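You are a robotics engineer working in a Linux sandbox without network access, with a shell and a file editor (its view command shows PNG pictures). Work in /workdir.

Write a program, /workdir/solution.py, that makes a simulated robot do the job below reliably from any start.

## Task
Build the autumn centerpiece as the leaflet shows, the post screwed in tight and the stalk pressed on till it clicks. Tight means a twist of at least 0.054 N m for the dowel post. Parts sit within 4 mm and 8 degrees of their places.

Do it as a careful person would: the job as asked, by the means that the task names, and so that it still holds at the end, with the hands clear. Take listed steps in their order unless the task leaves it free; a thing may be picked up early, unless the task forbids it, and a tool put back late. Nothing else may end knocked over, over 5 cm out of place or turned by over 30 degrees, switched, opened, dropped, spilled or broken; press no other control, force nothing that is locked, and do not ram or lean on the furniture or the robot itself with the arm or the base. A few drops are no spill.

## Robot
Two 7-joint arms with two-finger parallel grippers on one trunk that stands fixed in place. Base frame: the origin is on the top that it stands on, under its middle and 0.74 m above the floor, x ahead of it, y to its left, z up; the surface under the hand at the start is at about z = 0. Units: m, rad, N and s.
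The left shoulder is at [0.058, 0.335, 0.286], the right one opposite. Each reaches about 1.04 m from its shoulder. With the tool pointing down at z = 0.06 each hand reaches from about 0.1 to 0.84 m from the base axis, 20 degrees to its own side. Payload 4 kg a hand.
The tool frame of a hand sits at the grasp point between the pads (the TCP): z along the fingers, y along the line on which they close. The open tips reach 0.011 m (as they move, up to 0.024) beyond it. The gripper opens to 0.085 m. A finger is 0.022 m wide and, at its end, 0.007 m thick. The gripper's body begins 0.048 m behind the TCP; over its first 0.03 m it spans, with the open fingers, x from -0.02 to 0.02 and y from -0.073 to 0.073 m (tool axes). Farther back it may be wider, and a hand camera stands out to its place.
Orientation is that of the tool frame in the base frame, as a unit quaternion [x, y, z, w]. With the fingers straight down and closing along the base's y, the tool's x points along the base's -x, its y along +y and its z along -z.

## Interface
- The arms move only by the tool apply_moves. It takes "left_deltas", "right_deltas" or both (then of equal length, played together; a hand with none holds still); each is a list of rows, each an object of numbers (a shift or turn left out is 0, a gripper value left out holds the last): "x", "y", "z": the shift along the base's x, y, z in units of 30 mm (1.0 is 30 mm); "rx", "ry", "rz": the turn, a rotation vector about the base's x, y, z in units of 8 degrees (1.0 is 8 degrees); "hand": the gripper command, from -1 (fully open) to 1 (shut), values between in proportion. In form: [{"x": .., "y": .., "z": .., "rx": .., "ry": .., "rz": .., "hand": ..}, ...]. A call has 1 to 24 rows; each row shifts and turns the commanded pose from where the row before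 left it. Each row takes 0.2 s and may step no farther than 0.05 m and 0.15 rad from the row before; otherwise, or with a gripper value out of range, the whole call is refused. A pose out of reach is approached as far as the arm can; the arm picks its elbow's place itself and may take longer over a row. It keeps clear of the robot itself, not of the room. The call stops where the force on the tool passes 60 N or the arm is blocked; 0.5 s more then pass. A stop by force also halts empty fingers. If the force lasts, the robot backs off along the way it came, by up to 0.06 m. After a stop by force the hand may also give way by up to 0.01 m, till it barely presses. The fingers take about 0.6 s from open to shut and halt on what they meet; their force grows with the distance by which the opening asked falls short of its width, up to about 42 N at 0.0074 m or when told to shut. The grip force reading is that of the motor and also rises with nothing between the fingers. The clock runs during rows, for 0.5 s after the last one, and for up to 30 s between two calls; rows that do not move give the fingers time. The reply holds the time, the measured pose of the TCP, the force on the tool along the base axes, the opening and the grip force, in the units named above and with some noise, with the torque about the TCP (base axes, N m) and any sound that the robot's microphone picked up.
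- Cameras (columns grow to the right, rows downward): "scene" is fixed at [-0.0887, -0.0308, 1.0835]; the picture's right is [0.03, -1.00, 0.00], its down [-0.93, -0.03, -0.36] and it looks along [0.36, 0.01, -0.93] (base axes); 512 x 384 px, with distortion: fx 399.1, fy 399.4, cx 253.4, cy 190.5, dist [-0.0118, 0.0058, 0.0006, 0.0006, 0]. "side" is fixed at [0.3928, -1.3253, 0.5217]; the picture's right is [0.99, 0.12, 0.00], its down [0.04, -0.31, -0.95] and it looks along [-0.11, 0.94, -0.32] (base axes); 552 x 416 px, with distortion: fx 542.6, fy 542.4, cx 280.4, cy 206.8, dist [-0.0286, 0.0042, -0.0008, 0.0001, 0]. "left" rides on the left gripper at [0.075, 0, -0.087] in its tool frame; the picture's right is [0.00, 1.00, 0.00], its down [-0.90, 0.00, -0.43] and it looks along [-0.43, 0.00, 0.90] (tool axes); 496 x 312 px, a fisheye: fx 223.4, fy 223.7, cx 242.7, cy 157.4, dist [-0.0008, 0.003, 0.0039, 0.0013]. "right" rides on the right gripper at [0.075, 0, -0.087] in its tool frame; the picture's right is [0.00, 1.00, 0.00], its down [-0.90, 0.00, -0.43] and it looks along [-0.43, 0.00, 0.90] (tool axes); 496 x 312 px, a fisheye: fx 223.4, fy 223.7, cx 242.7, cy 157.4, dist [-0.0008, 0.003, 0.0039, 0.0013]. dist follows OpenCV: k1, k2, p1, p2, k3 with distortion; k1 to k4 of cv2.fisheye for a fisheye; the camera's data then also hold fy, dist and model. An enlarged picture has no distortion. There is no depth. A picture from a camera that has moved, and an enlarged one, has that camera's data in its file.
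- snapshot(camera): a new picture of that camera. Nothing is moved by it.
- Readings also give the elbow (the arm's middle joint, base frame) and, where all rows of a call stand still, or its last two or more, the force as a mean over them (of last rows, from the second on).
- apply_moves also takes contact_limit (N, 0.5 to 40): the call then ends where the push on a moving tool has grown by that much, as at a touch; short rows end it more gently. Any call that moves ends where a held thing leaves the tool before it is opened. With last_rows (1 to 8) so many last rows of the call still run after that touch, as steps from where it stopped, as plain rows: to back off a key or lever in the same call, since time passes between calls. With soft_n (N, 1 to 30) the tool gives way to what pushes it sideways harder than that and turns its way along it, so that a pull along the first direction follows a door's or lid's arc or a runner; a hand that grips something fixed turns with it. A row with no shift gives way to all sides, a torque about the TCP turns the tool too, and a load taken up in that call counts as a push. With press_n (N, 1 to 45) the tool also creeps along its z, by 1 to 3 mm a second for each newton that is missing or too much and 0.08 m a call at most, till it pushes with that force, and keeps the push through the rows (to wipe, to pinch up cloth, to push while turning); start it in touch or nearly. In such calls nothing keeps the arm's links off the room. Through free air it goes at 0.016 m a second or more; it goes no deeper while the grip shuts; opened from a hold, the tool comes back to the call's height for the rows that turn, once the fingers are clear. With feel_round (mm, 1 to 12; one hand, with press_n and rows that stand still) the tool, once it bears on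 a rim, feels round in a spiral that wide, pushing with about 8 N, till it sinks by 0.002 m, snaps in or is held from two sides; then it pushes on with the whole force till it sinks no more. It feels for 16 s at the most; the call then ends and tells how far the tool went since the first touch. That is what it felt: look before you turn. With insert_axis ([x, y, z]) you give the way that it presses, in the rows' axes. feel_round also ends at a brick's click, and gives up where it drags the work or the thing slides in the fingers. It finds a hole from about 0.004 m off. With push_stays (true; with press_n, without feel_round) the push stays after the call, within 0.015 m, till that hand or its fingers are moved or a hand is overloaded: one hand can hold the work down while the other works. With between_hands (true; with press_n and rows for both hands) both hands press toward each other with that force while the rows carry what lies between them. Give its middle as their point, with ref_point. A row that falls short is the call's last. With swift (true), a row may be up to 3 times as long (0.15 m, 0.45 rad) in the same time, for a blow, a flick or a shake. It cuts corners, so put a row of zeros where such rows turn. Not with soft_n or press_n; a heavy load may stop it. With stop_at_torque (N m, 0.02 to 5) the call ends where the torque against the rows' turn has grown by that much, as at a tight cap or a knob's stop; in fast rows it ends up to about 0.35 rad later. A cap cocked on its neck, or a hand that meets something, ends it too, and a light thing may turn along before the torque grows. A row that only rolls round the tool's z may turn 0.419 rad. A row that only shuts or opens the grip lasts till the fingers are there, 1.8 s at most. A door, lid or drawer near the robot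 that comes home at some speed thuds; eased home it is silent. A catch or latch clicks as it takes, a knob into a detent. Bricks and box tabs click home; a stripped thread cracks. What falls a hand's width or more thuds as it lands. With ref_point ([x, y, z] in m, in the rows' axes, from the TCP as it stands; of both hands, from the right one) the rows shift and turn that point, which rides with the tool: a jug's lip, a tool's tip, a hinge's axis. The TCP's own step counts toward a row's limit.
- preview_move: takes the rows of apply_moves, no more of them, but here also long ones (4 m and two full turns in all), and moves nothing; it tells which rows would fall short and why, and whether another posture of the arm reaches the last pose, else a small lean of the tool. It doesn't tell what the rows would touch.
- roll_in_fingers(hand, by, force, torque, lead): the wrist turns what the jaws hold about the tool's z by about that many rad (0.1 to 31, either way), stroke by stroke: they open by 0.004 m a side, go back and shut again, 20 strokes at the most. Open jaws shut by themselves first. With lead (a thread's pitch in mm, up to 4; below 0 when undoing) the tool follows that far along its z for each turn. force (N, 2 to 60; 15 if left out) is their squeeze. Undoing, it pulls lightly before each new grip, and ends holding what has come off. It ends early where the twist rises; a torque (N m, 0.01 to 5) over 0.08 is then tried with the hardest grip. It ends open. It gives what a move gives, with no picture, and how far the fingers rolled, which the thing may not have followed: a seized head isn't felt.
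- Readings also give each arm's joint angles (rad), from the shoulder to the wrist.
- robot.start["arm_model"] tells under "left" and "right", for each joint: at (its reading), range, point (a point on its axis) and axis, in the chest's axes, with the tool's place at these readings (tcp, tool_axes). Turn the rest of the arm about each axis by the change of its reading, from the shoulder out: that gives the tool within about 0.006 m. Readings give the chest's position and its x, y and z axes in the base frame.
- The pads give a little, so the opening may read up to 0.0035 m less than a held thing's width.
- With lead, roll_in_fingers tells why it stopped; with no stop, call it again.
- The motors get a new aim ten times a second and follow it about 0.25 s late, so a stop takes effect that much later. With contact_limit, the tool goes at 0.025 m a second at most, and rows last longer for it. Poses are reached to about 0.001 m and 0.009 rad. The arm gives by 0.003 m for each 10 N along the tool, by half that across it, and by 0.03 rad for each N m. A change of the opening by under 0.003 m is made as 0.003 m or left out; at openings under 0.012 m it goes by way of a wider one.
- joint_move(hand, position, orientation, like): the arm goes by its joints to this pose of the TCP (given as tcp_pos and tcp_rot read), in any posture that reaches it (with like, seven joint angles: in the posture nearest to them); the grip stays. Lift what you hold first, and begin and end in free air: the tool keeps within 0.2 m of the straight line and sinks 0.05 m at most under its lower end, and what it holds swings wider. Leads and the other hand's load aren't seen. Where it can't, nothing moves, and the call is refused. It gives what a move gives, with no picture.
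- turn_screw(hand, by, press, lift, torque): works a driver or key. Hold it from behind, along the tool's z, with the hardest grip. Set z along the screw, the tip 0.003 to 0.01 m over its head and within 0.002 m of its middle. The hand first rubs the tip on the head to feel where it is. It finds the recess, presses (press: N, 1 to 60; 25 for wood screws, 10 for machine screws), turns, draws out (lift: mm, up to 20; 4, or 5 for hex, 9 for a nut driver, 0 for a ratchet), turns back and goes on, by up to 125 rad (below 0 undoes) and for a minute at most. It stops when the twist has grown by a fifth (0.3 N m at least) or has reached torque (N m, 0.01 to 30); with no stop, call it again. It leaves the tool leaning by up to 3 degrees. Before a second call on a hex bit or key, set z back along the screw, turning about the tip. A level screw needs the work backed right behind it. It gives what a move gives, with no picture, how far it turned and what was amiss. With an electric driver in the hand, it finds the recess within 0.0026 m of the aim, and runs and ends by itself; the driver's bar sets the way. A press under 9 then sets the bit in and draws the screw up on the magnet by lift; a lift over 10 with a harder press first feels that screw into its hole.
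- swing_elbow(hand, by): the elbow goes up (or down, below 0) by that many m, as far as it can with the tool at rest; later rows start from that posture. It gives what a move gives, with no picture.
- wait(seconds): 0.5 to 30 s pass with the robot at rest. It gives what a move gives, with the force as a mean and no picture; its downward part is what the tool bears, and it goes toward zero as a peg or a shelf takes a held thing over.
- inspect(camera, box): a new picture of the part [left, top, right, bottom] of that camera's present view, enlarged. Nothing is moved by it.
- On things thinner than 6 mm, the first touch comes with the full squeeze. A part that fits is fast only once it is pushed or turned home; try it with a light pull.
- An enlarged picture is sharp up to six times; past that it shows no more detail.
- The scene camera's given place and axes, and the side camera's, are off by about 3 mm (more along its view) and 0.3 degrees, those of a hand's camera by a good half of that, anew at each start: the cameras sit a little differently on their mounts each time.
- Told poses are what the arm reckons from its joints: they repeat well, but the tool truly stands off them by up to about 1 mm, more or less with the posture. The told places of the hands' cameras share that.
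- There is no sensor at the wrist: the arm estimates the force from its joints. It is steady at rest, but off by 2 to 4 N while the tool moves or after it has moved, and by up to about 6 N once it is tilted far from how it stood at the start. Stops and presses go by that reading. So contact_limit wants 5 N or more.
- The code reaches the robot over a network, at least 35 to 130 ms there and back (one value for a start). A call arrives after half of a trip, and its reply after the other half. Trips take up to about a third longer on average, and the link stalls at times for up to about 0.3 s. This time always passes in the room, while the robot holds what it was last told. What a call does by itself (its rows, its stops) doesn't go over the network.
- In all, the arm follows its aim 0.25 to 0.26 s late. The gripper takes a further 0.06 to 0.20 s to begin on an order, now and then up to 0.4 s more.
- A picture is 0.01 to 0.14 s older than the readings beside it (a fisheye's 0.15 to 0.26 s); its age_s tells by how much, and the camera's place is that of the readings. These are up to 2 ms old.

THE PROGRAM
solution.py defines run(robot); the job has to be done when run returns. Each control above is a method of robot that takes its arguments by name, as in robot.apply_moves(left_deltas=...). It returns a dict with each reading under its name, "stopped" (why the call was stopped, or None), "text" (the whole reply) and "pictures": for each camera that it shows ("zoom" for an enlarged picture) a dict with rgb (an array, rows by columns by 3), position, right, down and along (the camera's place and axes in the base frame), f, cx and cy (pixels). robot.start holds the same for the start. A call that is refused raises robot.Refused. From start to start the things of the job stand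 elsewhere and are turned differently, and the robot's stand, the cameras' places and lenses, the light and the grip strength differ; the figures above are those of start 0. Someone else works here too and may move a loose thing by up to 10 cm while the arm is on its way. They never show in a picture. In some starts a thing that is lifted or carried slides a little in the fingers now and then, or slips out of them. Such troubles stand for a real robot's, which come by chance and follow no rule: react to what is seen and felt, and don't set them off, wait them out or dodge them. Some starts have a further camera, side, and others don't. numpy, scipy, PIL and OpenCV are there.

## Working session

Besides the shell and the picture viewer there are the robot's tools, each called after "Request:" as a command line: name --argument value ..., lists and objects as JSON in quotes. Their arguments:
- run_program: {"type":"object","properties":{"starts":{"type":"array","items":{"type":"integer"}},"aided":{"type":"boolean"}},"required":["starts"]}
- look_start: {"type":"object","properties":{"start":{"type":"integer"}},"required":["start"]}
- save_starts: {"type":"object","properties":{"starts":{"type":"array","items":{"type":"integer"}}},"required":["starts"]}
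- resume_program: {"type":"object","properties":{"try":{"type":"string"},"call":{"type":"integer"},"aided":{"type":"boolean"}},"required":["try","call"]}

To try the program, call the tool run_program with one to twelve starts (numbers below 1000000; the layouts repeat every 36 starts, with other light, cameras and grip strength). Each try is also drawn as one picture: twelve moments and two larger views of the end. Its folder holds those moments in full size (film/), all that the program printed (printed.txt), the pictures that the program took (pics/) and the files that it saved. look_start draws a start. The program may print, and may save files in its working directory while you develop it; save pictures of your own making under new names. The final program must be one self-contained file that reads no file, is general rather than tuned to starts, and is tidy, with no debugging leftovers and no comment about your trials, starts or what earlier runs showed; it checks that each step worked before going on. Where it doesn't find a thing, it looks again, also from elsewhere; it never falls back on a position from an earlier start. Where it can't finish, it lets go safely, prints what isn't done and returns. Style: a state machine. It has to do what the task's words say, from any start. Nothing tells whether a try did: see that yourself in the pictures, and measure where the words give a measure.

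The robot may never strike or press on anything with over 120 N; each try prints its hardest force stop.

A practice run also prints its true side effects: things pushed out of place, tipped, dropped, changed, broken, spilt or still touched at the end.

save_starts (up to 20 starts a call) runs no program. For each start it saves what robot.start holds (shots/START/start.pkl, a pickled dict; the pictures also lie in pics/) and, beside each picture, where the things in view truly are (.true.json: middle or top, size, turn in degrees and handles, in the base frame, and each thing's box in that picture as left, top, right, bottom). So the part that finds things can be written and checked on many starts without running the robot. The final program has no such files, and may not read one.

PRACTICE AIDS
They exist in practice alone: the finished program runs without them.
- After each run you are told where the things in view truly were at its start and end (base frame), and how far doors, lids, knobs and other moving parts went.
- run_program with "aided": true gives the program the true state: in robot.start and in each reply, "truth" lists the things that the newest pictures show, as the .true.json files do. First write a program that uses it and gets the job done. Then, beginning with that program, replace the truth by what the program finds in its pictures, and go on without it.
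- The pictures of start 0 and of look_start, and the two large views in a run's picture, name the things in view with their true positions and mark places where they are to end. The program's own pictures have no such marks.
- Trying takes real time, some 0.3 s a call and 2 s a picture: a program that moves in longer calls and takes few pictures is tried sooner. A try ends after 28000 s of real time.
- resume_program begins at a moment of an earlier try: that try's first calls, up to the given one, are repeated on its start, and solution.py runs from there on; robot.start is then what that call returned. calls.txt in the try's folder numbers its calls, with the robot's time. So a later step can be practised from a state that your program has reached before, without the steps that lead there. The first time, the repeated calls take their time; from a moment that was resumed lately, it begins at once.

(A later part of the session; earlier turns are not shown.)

View /workdir/m.png

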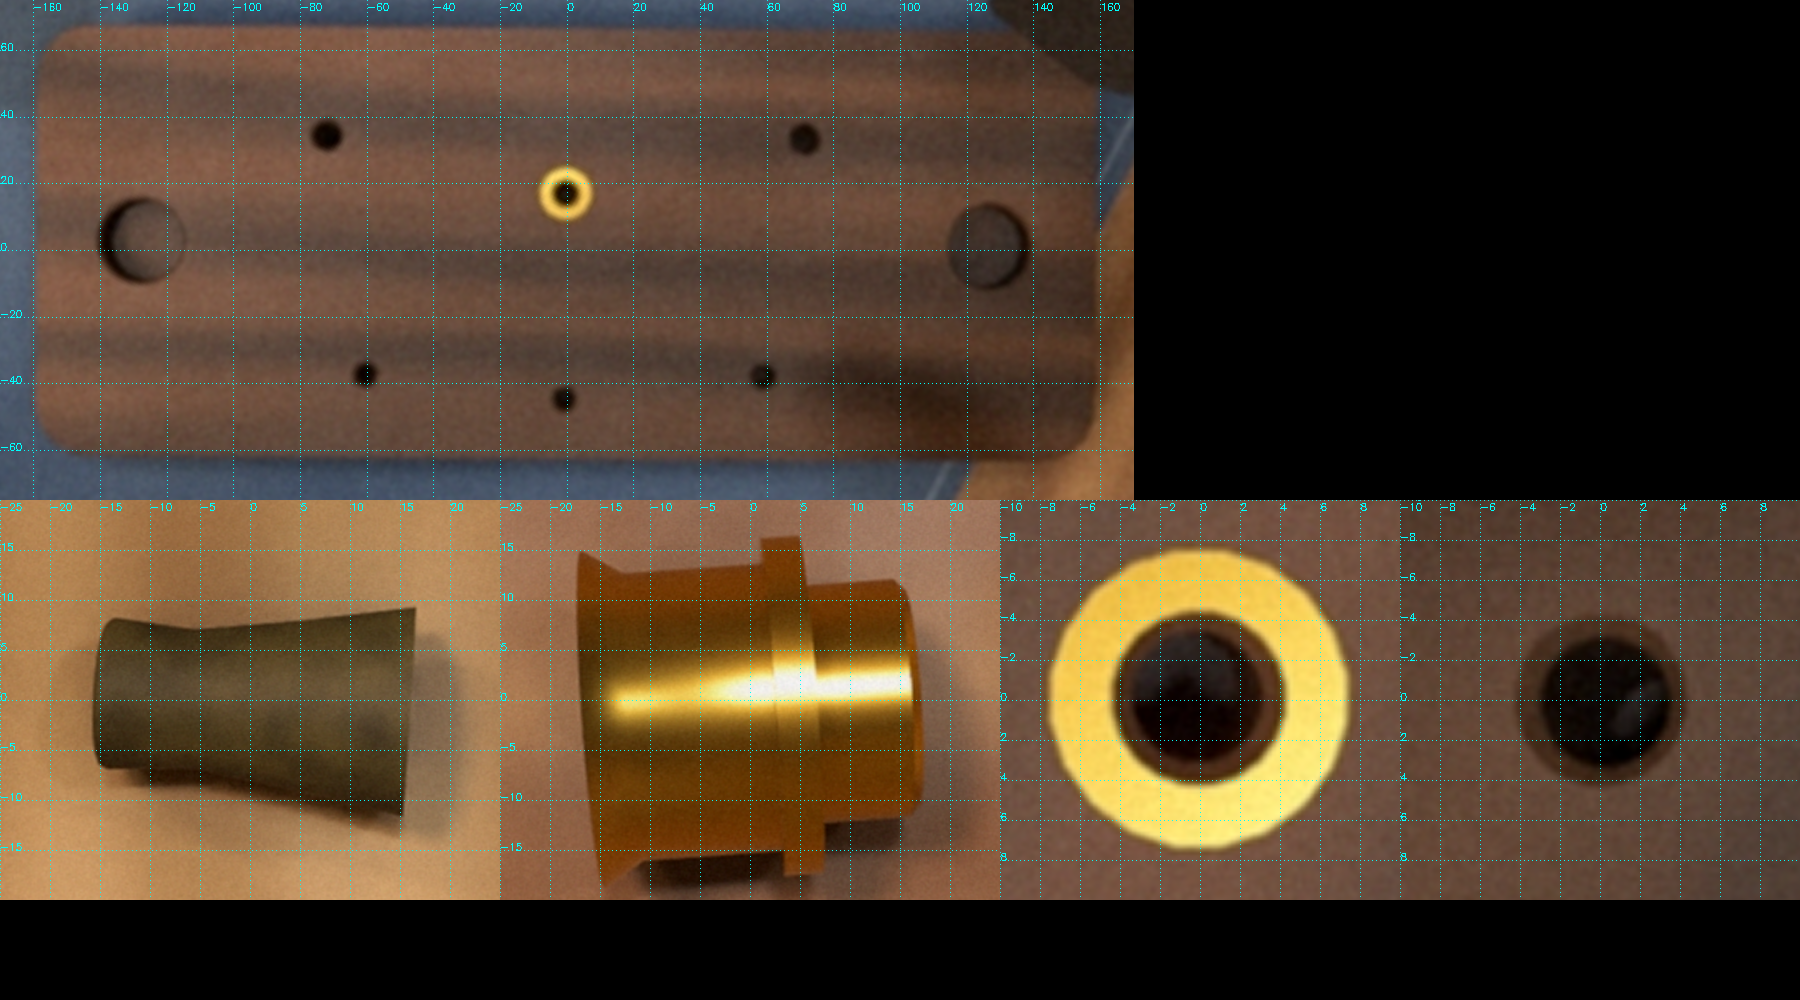

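```bash
cd /workdir; ls; ls dev src runs; cat dev/geo.py; cat dev/collect.py
```

```text
dev
m.png
m0.png
m1.png
pics
runs
shots
solution.py
src
start0
tt.py
tt.txt
dev:
__pycache__
collect.py
data.py
geo.py
gripfig.py
h.py
mont.py

runs:
002_start0
004_start0
005_start0
006_start0
006_start1
006_start2
007_start0
008_start0
008_start12
008_start18
008_start20
008_start5
008_start7
009_start12

src:
a_geo.py
import numpy as np
import cv2
from scipy.spatial.transform import Rotation as Rot

UP = np.array([0.0, 0.0, 1.0])
DOWN_AXES = np.diag([-1.0, 1.0, -1.0])


def unit(v):
    v = np.asarray(v, float)
    return v / np.maximum(np.linalg.norm(v, axis=-1, keepdims=True), 1e-12)


def turn(axis, angle):
    return Rot.from_rotvec(np.multiply.outer(angle, unit(axis))).as_matrix()


def rotvec(matrix):
    return Rot.from_matrix(matrix).as_rotvec()


def wrap(angle):
    return (angle + np.pi) % (2 * np.pi) - np.pi


def tool_axes(yaw, tilt=0.0):
    """Fingers down; tilt > 0 swings them toward the azimuth yaw, which lowers the camera."""
    return turn(UP, yaw) @ turn([0, -1, 0], tilt) @ DOWN_AXES


def yaw_of(axes):
    return np.arctan2(-axes[..., 0, 1], axes[..., 1, 1])


class Pose:
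    def __init__(self, p, axes):
        self.p, self.axes = np.array(p, float), np.array(axes, float)

    def out(self, local):
        return self.p + np.asarray(local) @ self.axes.T

    def into(self, point):
        return (np.asarray(point) - self.p) @ self.axes

    def shifted(self, by):
        return Pose(self.p + by, self.axes)
import sys,pickle,time
from geo import *
D=np.radians
def rows_to(cur,poses):
    out=[]
    for q in poses:
        d=(q.p-cur.p)/0.03; w=np.degrees(rotvec(q.axes@cur.axes.T))/8
        out.append(dict(zip(('x','y','z','rx','ry','rz'),map(float,np.r_[d,w])))); cur=q
    return out
class A:
    def __init__(s,robot,side):
        s.r=robot; s.side=side; s.sg=1 if side=='left' else -1; st=robot.start
        s.cmd=Pose(st[side+'_tcp_pos'],Rot.from_quat(st[side+'_tcp_rot']).as_matrix()); s.q=np.array(st[side+'_joint angles'])
        s.S=np.array([0.059,0.335*s.sg,0.286])
    def twist(s,P):
        w=P.out([0,0,-0.3095])-s.S; az=np.arctan2(w[1],w[0]); return az,(s.sg*(yaw_of(P.axes)-az))%(2*np.pi)
    def path(s,P,n=None):
        a0,t0=s.twist(s.cmd); a1,t1=s.twist(P)
        est=np.pi-s.q[6]-s.q[4]*np.cos(s.q[5]); t0=est+wrap(t0-est)
        y0=a0+s.sg*t0; y1=a1+s.sg*t1
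        l0=turn(UP,-y0)@s.cmd.axes; l1=turn(UP,-y1)@P.axes; w=rotvec(l1@l0.T)
        d0=s.cmd.p-s.S; d1=P.p-s.S
        r0,r1=np.hypot(*d0[:2]),np.hypot(*d1[:2]); b0,b1=np.arctan2(d0[1],d0[0]),np.arctan2(d1[1],d1[0])
        L=np.hypot(np.hypot(r1-r0,max(r0,r1)*(b1-b0)),d1[2]-d0[2])
        k=int(max(1,np.ceil(L/0.048),np.ceil(np.hypot(y1-y0,np.linalg.norm(w))/0.145)))
        if n: k=n
        out=[]
        for t in np.arange(1,k+1)/k:
            r=r0+t*(r1-r0); b=b0+t*(b1-b0)
            out.append(Pose(s.S+[r*np.cos(b),r*np.sin(b),d0[2]+t*(d1[2]-d0[2])],turn(UP,y0+t*(y1-y0))@Rot.from_rotvec(w*t).as_matrix()@l0))
        return out
def move(robot,arms,targets,hand=None):
    n=max(len(a.path(t)) for a,t in zip(arms,targets))
    rows={a.side+'_deltas':rows_to(a.cmd,a.path(t,n))+[{}] for a,t in zip(arms,targets)}
    if hand is not None:
        for v in rows.values(): v[0]['hand']=hand
    for i in range(0,n+1,24):
        r=robot.apply_moves(**{k:v[i:i+24] for k,v in rows.items()})
    for a,t in zip(arms,targets):
        a.cmd=t; a.q=np.array(r[a.side+'_joint angles'])
    return r
def fishbox(P,X,half):
    c=P.out([0.0755,0,-0.0865]); M=P.axes@np.array([[0,1,0],[-0.9027,0,-0.4302],[-0.4302,0,0.9027]]).T
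    v=M.T@(np.array(X)-c); r=np.hypot(v[0],v[1]); th=np.arctan2(r,v[2])
    u=np.array([242.7,157.4])+223.4*th*v[:2]/max(r,1e-9); s=max(42,223.4*half/np.linalg.norm(v))
    u=np.clip(u,s,[496-s,312-s])
    return [int(u[0]-s),int(u[1]-s),int(u[0]+s),int(u[1]+s)]
def run(robot):
    L,R=A(robot,'left'),A(robot,'right'); out=[]; log=open('log.txt','w')
    def shot(a,box,tag,r):
        z=robot.inspect(camera=a.side,box=box)
        pic=z['pictures']['zoom']
        out.append(dict(tag=tag,side=a.side,pic={k:v for k,v in pic.items() if k!='rgb'},png=cv2.imencode('.png',pic['rgb'])[1],truth=z.get('truth'),reading={k:v for k,v in r.items() if k.startswith(a.side)}))
    for i,(yl,yr) in enumerate(((0.47,-0.10),(0.26,-0.33),(0.05,-0.56))):
        T=[]
        for a,y in ((L,yl),(R,yr)):
            ax=tool_axes(a.sg*D(90),D(-9))
            T.append(Pose(np.array([0.31,y,0.47])-ax@[0.0755,0,-0.0865],ax))
        r=move(robot,(L,R),T)
        for a,t in zip((L,R),T):
            print(i,a.side,r['clock'],np.round(np.array(r[a.side+'_tcp_pos'])-t.p,4),a.q,r['stopped'],file=log)
            shot(a,[88,10,258,180],'survey',r); shot(a,[228,10,398,180],'survey',r)
        if i==1:
            for w in (0.02,):
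                r=robot.apply_moves(left_deltas=[{'hand':1-2*w/0.085}],right_deltas=[{'hand':1-2*w/0.085}])
                for a in (L,R): shot(a,[201,146,285,230],'fingers',r)
            r=robot.apply_moves(left_deltas=[{'hand':-1}],right_deltas=[{'hand':-1}])
    pickle.dump(out,open('views.pkl','wb')); log.close()
```

```bash
cd /workdir; cat dev/data.py; cat dev/h.py; cat dev/mont.py; head -60 tt.txt
```

```text
import pickle,numpy as np,cv2,glob
from geo import *
def load(run):
    out=pickle.load(open(f'{run}/views.pkl','rb'))
    for o in out: o['pic']['rgb']=cv2.imdecode(o['png'],1)
    return out
def proj(pic,X):
    c=(np.asarray(X)-pic['position'])@np.array([pic['right'],pic['down'],pic['along']]).T
    return np.stack([pic['f']*c[...,0]/c[...,2]+pic['cx'],pic['f']*c[...,1]/c[...,2]+pic['cy']],-1)
def ray(pic,u):
    u=np.asarray(u,float); return unit(((u[...,0]-pic['cx'])/pic['f'])[...,None]*pic['right']+((u[...,1]-pic['cy'])/pic['f'])[...,None]*pic['down']+pic['along'])
def onz(pic,u,z):
    d=ray(pic,u); return pic['position']+d*((z-pic['position'][2])/d[...,2])[...,None]
def tri(obs):
    A=np.zeros((3,3));b=np.zeros(3)
    for pic,u in obs:
        d=ray(pic,u); P=np.eye(3)-np.outer(d,d); A+=P; b+=P@pic['position']
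    return np.linalg.solve(A,b)
def plane_view(pic,o,a,b,ua,ub):
    X=np.asarray(o)+ua[None,:,None]*np.asarray(a)+ub[:,None,None]*np.asarray(b)
    u=proj(pic,X).astype('f4')
    return cv2.remap(pic['rgb'],u[...,0],u[...,1],cv2.INTER_CUBIC)
def grid(im,ua,ub,step):
    im=im.copy()
    for g in np.arange(np.ceil(ua.min()*1000/step)*step,ua.max()*1000,step):
        x=int(np.argmin(abs(ua*1000-g))); im[::4,x]=(0,255,255); cv2.putText(im,'%d'%g,(x,10),0,0.33,(0,255,255))
    for g in np.arange(np.ceil(ub.min()*1000/step)*step,ub.max()*1000,step):
        y=int(np.argmin(abs(ub*1000-g))); im[y,::4]=(0,255,255); cv2.putText(im,'%d'%g,(0,y),0,0.33,(0,255,255))
    return im
def save(name,im): cv2.imwrite(name,im[...,::-1])
def tile(ims,cols):
    h=max(i.shape[0] for i in ims); w=max(i.shape[1] for i in ims)
    ims=[cv2.copyMakeBorder(i,0,h-i.shape[0],0,w-i.shape[1],0) for i in ims]
    while len(ims)%cols: ims.append(np.zeros_like(ims[0]))
    return np.vstack([np.hstack(ims[i:i+cols]) for i in range(0,len(ims),cols)])
import numpy as np, time
from scipy.spatial.transform import Rotation as Rot
def down(yaw=0):
    return Rot.from_euler('z',yaw,degrees=True)*Rot.from_quat([0,1,0,0])
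class H:
    def __init__(s,robot):
        s.r=robot; s.last=robot.start
    def pose(s,h):
        return np.array(s.last[h+'_tcp_pos']), Rot.from_quat(s.last[h+'_tcp_rot'])
    def rows(s,h,p,R,step=0.045,ang=0.14,n=None,hand=None):
        p0,R0=s.pose(h)
        if p is None: p=p0
        if R is None: R=R0
        d=np.array(p)-p0; w=(R*R0.inv()).as_rotvec()
        k=max(1,int(np.ceil(max(np.linalg.norm(d)/step,np.linalg.norm(w)/ang))))
        if n: k=max(k,n)
        d=d/k/0.03; w=np.degrees(w)/k/8
        row=dict(x=d[0],y=d[1],z=d[2],rx=w[0],ry=w[1],rz=w[2])
        if hand is not None: row['hand']=hand
        return [{a:float(b) for a,b in row.items()} for _ in range(k)]
    def go(s,h,p=None,R=None,step=0.045,ang=0.14,n=None,hand=None,**kw):
        rows=s.rows(h,p,R,step,ang,n,hand)
        for i in range(0,len(rows),24):
            s.last=s.r.apply_moves(**{h+'_deltas':rows[i:i+24]},**kw)
            if s.last['stopped']: print('STOP',s.last['stopped']); break
        return s.last
    def grip(s,h,w):
        v=float(np.clip(1-2*w/0.085,-1,1))
        s.last=s.r.apply_moves(**{h+'_deltas':[{'hand':v}]})
        return s.last
    def show(s,h,tag=''):
        l=s.last
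        print(tag,'t',l['clock'],h,l[h+'_tcp_pos'],np.round(Rot.from_quat(l[h+'_tcp_rot']).as_matrix()[:,2],3),'F',l[h+'_wrist_force'],'T',l[h+'_wrist_torque'],'w',l[h+'_grip_width'],l[h+'_gripper_force'],'q',l[h+'_joint angles'],l.get('stopped'))
CAM_P=np.array([0.075,0,-0.087])
CAM_R=np.array([[0,1,0],[-0.9027,0,-0.4302],[-0.4302,0,0.9027]]).T  # columns right, down, along
def cam_of(p,R):
    M=R.as_matrix(); return p+M@CAM_P, M@CAM_R
def fish_px(p,R,X,f=223.4,cx=242.7,cy=157.4):
    c,M=cam_of(p,R); v=M.T@(np.array(X)-c)
    r=np.hypot(v[0],v[1]); th=np.arctan2(r,v[2])
    return np.array([cx+f*th*v[0]/max(r,1e-9),cy+f*th*v[1]/max(r,1e-9)]), np.linalg.norm(v)
def zoom(h,side,X,half):
    p,R=h.pose(side); u,d=fish_px(p,R,X)
    s=max(42,223.4*half/d)
    box=[int(max(0,u[0]-s)),int(max(0,u[1]-s)),int(min(496,u[0]+s)),int(min(312,u[1]+s))]
    return h.r.inspect(camera=side,box=box)
def view_pose(X,az,el,dist,off=15):
    """camera looks at X from azimuth az (deg; direction of view), elevation el; X is off deg above the picture's middle"""
    tilt=(90-el)+off-25.48
    R=Rot.from_euler('z',az,degrees=True)*Rot.from_euler('y',-tilt,degrees=True)*down(0)
    d=np.array([np.cos(np.radians(el))*np.cos(np.radians(az)),np.cos(np.radians(el))*np.sin(np.radians(az)),-np.sin(np.radians(el))])
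    c=np.array(X)-dist*d
    return c-R.as_matrix()@CAM_P,R

def _rz(a):
    c,s=np.cos(a),np.sin(a); M=np.zeros(np.shape(a)+(3,3)); M[...,0,0]=c;M[...,0,1]=-s;M[...,1,0]=s;M[...,1,1]=c;M[...,2,2]=1; return M
def _ry(a):
    c,s=np.cos(a),np.sin(a); M=np.zeros(np.shape(a)+(3,3)); M[...,0,0]=c;M[...,0,2]=s;M[...,2,0]=-s;M[...,2,2]=c;M[...,1,1]=1; return M
class Kin:
    def __init__(s,start,side):
        m=start['arm_model'][side]
        P=np.array(m['point'])+start['chest position']; A=np.array(m['axis']); tcp=np.array(m['tcp'])+start['chest position']
        s.S=P[1]; s.l1=np.linalg.norm(P[3]-P[1]); s.l2=np.linalg.norm(P[5]-P[3]); s.l3=np.linalg.norm(tcp-P[5])
        s.sg=np.array([np.sign(A[0,2]),1,np.sign(A[2]@(P[3]-P[1])),1,np.sign(A[4]@(P[5]-P[3])),1,np.sign(A[6]@(tcp-P[5]))])
        s.lim=np.array(m['range'])
        s.T=np.eye(3); s.T=s.fk(np.array(m['at']))[1].T@np.array(m['tool_axes']).T
    def fk(s,q):
        a=q*s.sg
        R3=_rz(a[...,0])@_ry(a[...,1])@_rz(a[...,2]); E=s.S+s.l1*R3[...,2]
        R5=R3@_ry(a[...,3])@_rz(a[...,4]); W=E+s.l2*R5[...,2]
        R=R5@_ry(a[...,5])@_rz(a[...,6])@s.T
        return W+s.l3*R[...,2],R,E,W
import sys,cv2,numpy as np,glob
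# usage: mont.py out cols cellw files...
out,cols,w=sys.argv[1],int(sys.argv[2]),int(sys.argv[3])
fs=sys.argv[4:]
ims=[]
for f in fs:
    im=cv2.imread(f); s=w/im.shape[1]
    im=cv2.resize(im,None,fx=s,fy=s,interpolation=cv2.INTER_AREA if s<1 else cv2.INTER_CUBIC)
    cv2.putText(im,f.split('/')[-1][:-4],(3,14),0,0.45,(0,255,255),1)
    ims.append(im)
h=max(i.shape[0] for i in ims)
ims=[cv2.copyMakeBorder(i[:,:w],0,h-i.shape[0],0,max(0,w-i.shape[1]),0) for i in ims]
while len(ims)%cols: ims.append(np.zeros_like(ims[0]))
cv2.imwrite(out,np.vstack([np.hstack(ims[i:i+cols]) for i in range(0,len(ims),cols)]))
== start 0 ['scene.png', 'left.png', 'right.png', 'side.png']
  candle holder          [0.252, 0.28, 0.025] yaw -90.0 tilt 0 [0.034, 0.034, 0.032]
  candle holder          [0.33, -0.48, 0.017] yaw -176.0 tilt 90 [0.034, 0.034, 0.032]
  centerpiece plank      [0.257, -0.006, 0.016] yaw 28.0 tilt 0 [0.32, 0.13, 0.031]
  cream wooden pumpkin   [0.505, 0.321, 0.017] yaw -126.0 tilt 27 [0.038, 0.036, 0.028]
  dinner candle          [0.445, -0.38, 0.063] yaw -90.0 tilt 0 [0.021, 0.021, 0.108]
  dinner candle          [0.445, 0.352, 0.063] yaw -90.0 tilt 0 [0.021, 0.021, 0.108]
  dowel post             [0.445, 0.28, 0.078] yaw -90.0 tilt 0 [0.01, 0.01, 0.138]
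  large wooden leaf      [0.345, 0.241, 0.021] yaw -90.0 tilt 0 [0.092, 0.048, 0.005]
  lilac wooden pumpkin   [0.107, -0.205, 0.018] yaw -77.0 tilt 0 [0.048, 0.046, 0.035]
  orange wooden pumpkin  [0.107, 0.228, 0.021] yaw 102.0 tilt 0 [0.058, 0.055, 0.042]
  pegged pine cone       [0.39, 0.341, 0.044] yaw 11.0 tilt 0 [0.043, 0.043, 0.069]
  pegged pine cone       [0.472, -0.302, 0.044] yaw 93.0 tilt 0 [0.043, 0.043, 0.069]
  pink silk dahlia       [0.098, -0.474, 0.031] yaw 90.0 tilt 0 [0.041, 0.041, 0.062]
  red silk dahlia        [0.255, 0.352, 0.04] yaw -90.0 tilt 0 [0.041, 0.041, 0.062]
  small wooden leaf      [0.347, -0.271, 0.021] yaw -90.0 tilt 0 [0.078, 0.04, 0.005]
  yellow silk dahlia     [0.237, -0.344, 0.04] yaw 77.0 tilt 0 [0.041, 0.041, 0.062]
== start 1 ['scene.png', 'left.png', 'right.png', 'side.png']
  candle holder          [0.165, 0.065, 0.016] yaw -168.0 tilt 0 [0.034, 0.034, 0.032]
  candle holder          [0.362, -0.529, 0.025] yaw 125.0 tilt 0 [0.034, 0.034, 0.032]
  centerpiece plank      [0.35, -0.132, 0.016] yaw 67.0 tilt 0 [0.32, 0.13, 0.031]
  cream wooden pumpkin   [0.421, 0.076, 0.023] yaw 103.0 tilt 0 [0.038, 0.036, 0.028]
  dinner candle          [0.445, -0.48, 0.063] yaw -90.0 tilt 0 [0.021, 0.021, 0.108]
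  dinner candle          [0.445, 0.252, 0.063] yaw -90.0 tilt 0 [0.021, 0.021, 0.108]
  dowel post             [0.445, 0.18, 0.078] yaw -90.0 tilt 0 [0.01, 0.01, 0.138]
  large wooden leaf      [0.345, 0.141, 0.021] yaw -90.0 tilt 0 [0.092, 0.048, 0.005]
  lilac wooden pumpkin   [0.249, -0.384, 0.027] yaw -126.0 tilt 0 [0.048, 0.046, 0.035]
  orange wooden pumpkin  [0.079, 0.075, 0.021] yaw 15.0 tilt 0 [0.058, 0.055, 0.042]
  pegged pine cone       [0.347, 0.252, 0.044] yaw -90.0 tilt 0 [0.043, 0.043, 0.069]
  pegged pine cone       [0.425, -0.347, 0.044] yaw 110.0 tilt 0 [0.043, 0.043, 0.069]
  pink silk dahlia       [0.249, -0.524, 0.04] yaw -66.0 tilt 0 [0.041, 0.041, 0.062]
  red silk dahlia        [0.255, 0.252, 0.04] yaw -90.0 tilt 0 [0.041, 0.041, 0.062]
  small wooden leaf      [0.347, -0.371, 0.021] yaw -90.0 tilt 0 [0.078, 0.04, 0.005]
  yellow silk dahlia     [0.106, -0.47, 0.031] yaw 157.0 tilt 0 [0.041, 0.041, 0.062]
== start 2 ['scene.png', 'left.png', 'right.png', 'side.png']
  candle holder          [0.252, 0.33, 0.025] yaw -90.0 tilt 0 
  candle holder          [0.518, -0.37, 0.017] yaw 91.0 tilt 90 
  centerpiece plank      [0.282, 0.016, 0.016] yaw -98.0 tilt 0 [0.32, 0.13, 0.031]
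  cream wooden pumpkin   [0.392, 0.38, 0.023] yaw -17.0 tilt 0 
  dinner candle          [0.445, -0.33, 0.063] yaw -90.0 tilt 0 
  dinner candle          [0.445, 0.402, 0.063] yaw -90.0 tilt 0 
  dowel post             [0.445, 0.33, 0.078] yaw -90.0 tilt 0 
  large wooden leaf      [0.345, 0.291, 0.021] yaw -90.0 tilt 0 
  lilac wooden pumpkin   [0.093, -0.167, 0.018] yaw -104.0 tilt 0 
  orange wooden pumpkin  [0.243, 0.243, 0.03] yaw 86.0 tilt 0 
  pegged pine cone       [0.318, 0.408, 0.044] yaw -19.0 tilt 0 
  pegged pine cone       [0.412, -0.264, 0.044] yaw -155.0 tilt 0 
  pink silk dahlia       [0.178, -0.281, 0.031] yaw -82.0 tilt 0 
  red silk dahlia        [0.141, 0.207, 0.031] yaw 148.0 tilt 0 
  small wooden leaf      [0.347, -0.221, 0.021] yaw -90.0 tilt 0 
  yellow silk dahlia     [0.146, -0.387, 0.031] yaw 158.0 tilt 0 
== start 3 ['scene.png', 'left.png', 'right.png', 'side.png']
  candle holder          [0.086, 0.132, 0.016] yaw -153.0 tilt 0 
  candle holder          [0.396, -0.465, 0.025] yaw -16.0 tilt 0 
  centerpiece plank      [0.305, -0.094, 0.016] yaw 4.0 tilt 0 [0.32, 0.13, 0.031]
  cream wooden pumpkin   [0.377, 0.076, 0.014] yaw -75.0 tilt 0 
  dinner candle          [0.445, -0.43, 0.063] yaw -90.0 tilt 0 
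  dinner candle          [0.445, 0.302, 0.063] yaw -90.0 tilt 0 
  dowel post             [0.445, 0.23, 0.078] yaw -90.0 tilt 0 
  large wooden leaf      [0.345, 0.191, 0.021] yaw -90.0 tilt 0 
```

View /workdir/start0/pics/000_scene.png

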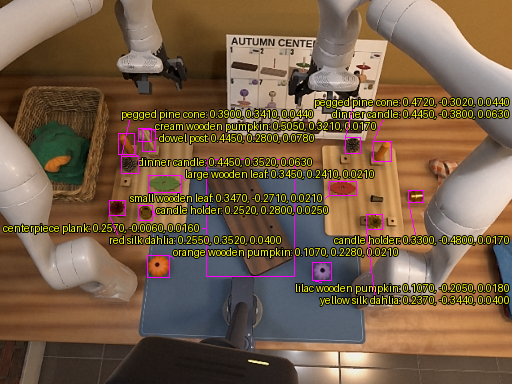

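```bash
cd /workdir; ls runs/002_start0/pics runs/004_start0/pics runs/005_start0/pics runs/007_start0/pics runs/008_start5/pics | head -120; awk '/^== start/{s=$3} /tilt/{ for(i=1;i<=NF;i++) if($i=="tilt" && $(i+1)!=0) print s, $0}' tt.txt | cut -c1-90
```

```text
runs/002_start0/pics:
000_left.json
000_left.png
000_right.json
000_right.png
000_scene.json
000_scene.png
000_side.json
000_side.png
001_zoom.json
001_zoom.png
002_zoom.json
002_zoom.png
003_zoom.json
003_zoom.png
004_zoom.json
004_zoom.png
005_zoom.json
005_zoom.png
006_zoom.json
006_zoom.png
007_zoom.json
007_zoom.png

runs/004_start0/pics:
000_left.json
000_left.png
000_right.json
000_right.png
000_scene.json
000_scene.png
000_side.json
000_side.png
003_right.json
003_right.png
004_zoom.json
004_zoom.png
007_zoom.json
007_zoom.png
008_zoom.json
008_zoom.png
009_zoom.json
009_zoom.png
010_zoom.json
010_zoom.png

runs/005_start0/pics:
000_left.json
000_left.png
000_right.json
000_right.png
000_scene.json
000_scene.png
000_side.json
000_side.png
003_zoom.json
003_zoom.png
007_zoom.json
007_zoom.png
010_zoom.json
010_zoom.png
014_zoom.json
014_zoom.png
017_zoom.json
017_zoom.png
021_zoom.json
021_zoom.png
024_zoom.json
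024_zoom.png

runs/007_start0/pics:
000_left.json
000_left.png
000_right.json
000_right.png
000_scene.json
000_scene.png
000_side.json
000_side.png
056_zoom.json
056_zoom.png
057_zoom.json
057_zoom.png

runs/008_start5/pics:
000_left.json
000_left.png
000_right.json
000_right.png
000_scene.json
000_scene.png
000_side.json
000_side.png
002_zoom.json
002_zoom.png
003_zoom.json
003_zoom.png
004_zoom.json
004_zoom.png
005_zoom.json
005_zoom.png
008_zoom.json
008_zoom.png
009_zoom.json
009_zoom.png
010_zoom.json
010_zoom.png
011_zoom.json
011_zoom.png
013_zoom.json
013_zoom.png
014_zoom.json
014_zoom.png
018_zoom.json
018_zoom.png
019_zoom.json
019_zoom.png
020_zoom.json
020_zoom.png
021_zoom.json
0   candle holder          [0.33, -0.48, 0.017] yaw -176.0 tilt 90 [0.034, 0.034, 0.032]
0   cream wooden pumpkin   [0.505, 0.321, 0.017] yaw -126.0 tilt 27 [0.038, 0.036, 0.028]
2   candle holder          [0.518, -0.37, 0.017] yaw 91.0 tilt 90 
5   candle holder          [0.247, 0.108, 0.02] yaw 174.0 tilt 34 
5   candle holder          [0.521, -0.401, 0.017] yaw -88.0 tilt 90 
7   cream wooden pumpkin   [0.45, 0.306, 0.017] yaw 27.0 tilt 28 
9   orange wooden pumpkin  [0.2, 0.025, 0.026] yaw -106.0 tilt 30 
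11   candle holder          [0.438, -0.423, 0.017] yaw 0.0 tilt 90 
12   pegged pine cone       [0.603, -0.408, 0.021] yaw 85.0 tilt 108 
13   lilac wooden pumpkin   [0.192, -0.198, 0.022] yaw -65.0 tilt 31 
14   cream wooden pumpkin   [0.541, 0.358, 0.014] yaw 89.0 tilt 180 
17   candle holder          [0.368, -0.525, 0.017] yaw -178.0 tilt 90 
17   lilac wooden pumpkin   [0.152, -0.242, 0.018] yaw -120.0 tilt 180 
19   candle holder          [0.522, -0.317, 0.017] yaw 91.0 tilt 90 
22   cream wooden pumpkin   [0.544, 0.133, 0.014] yaw -96.0 tilt 180 
```

```bash
cd /workdir; python3 dev/mont.py m.png 3 420 runs/002_start0/pics/00[1-7]_zoom.png; python3 dev/mont.py m0.png 4 400 runs/008_start5/pics/0{02,03,04,05,08,09,10,11,18,19,20,21}_zoom.png
```

```text
(no output)
```

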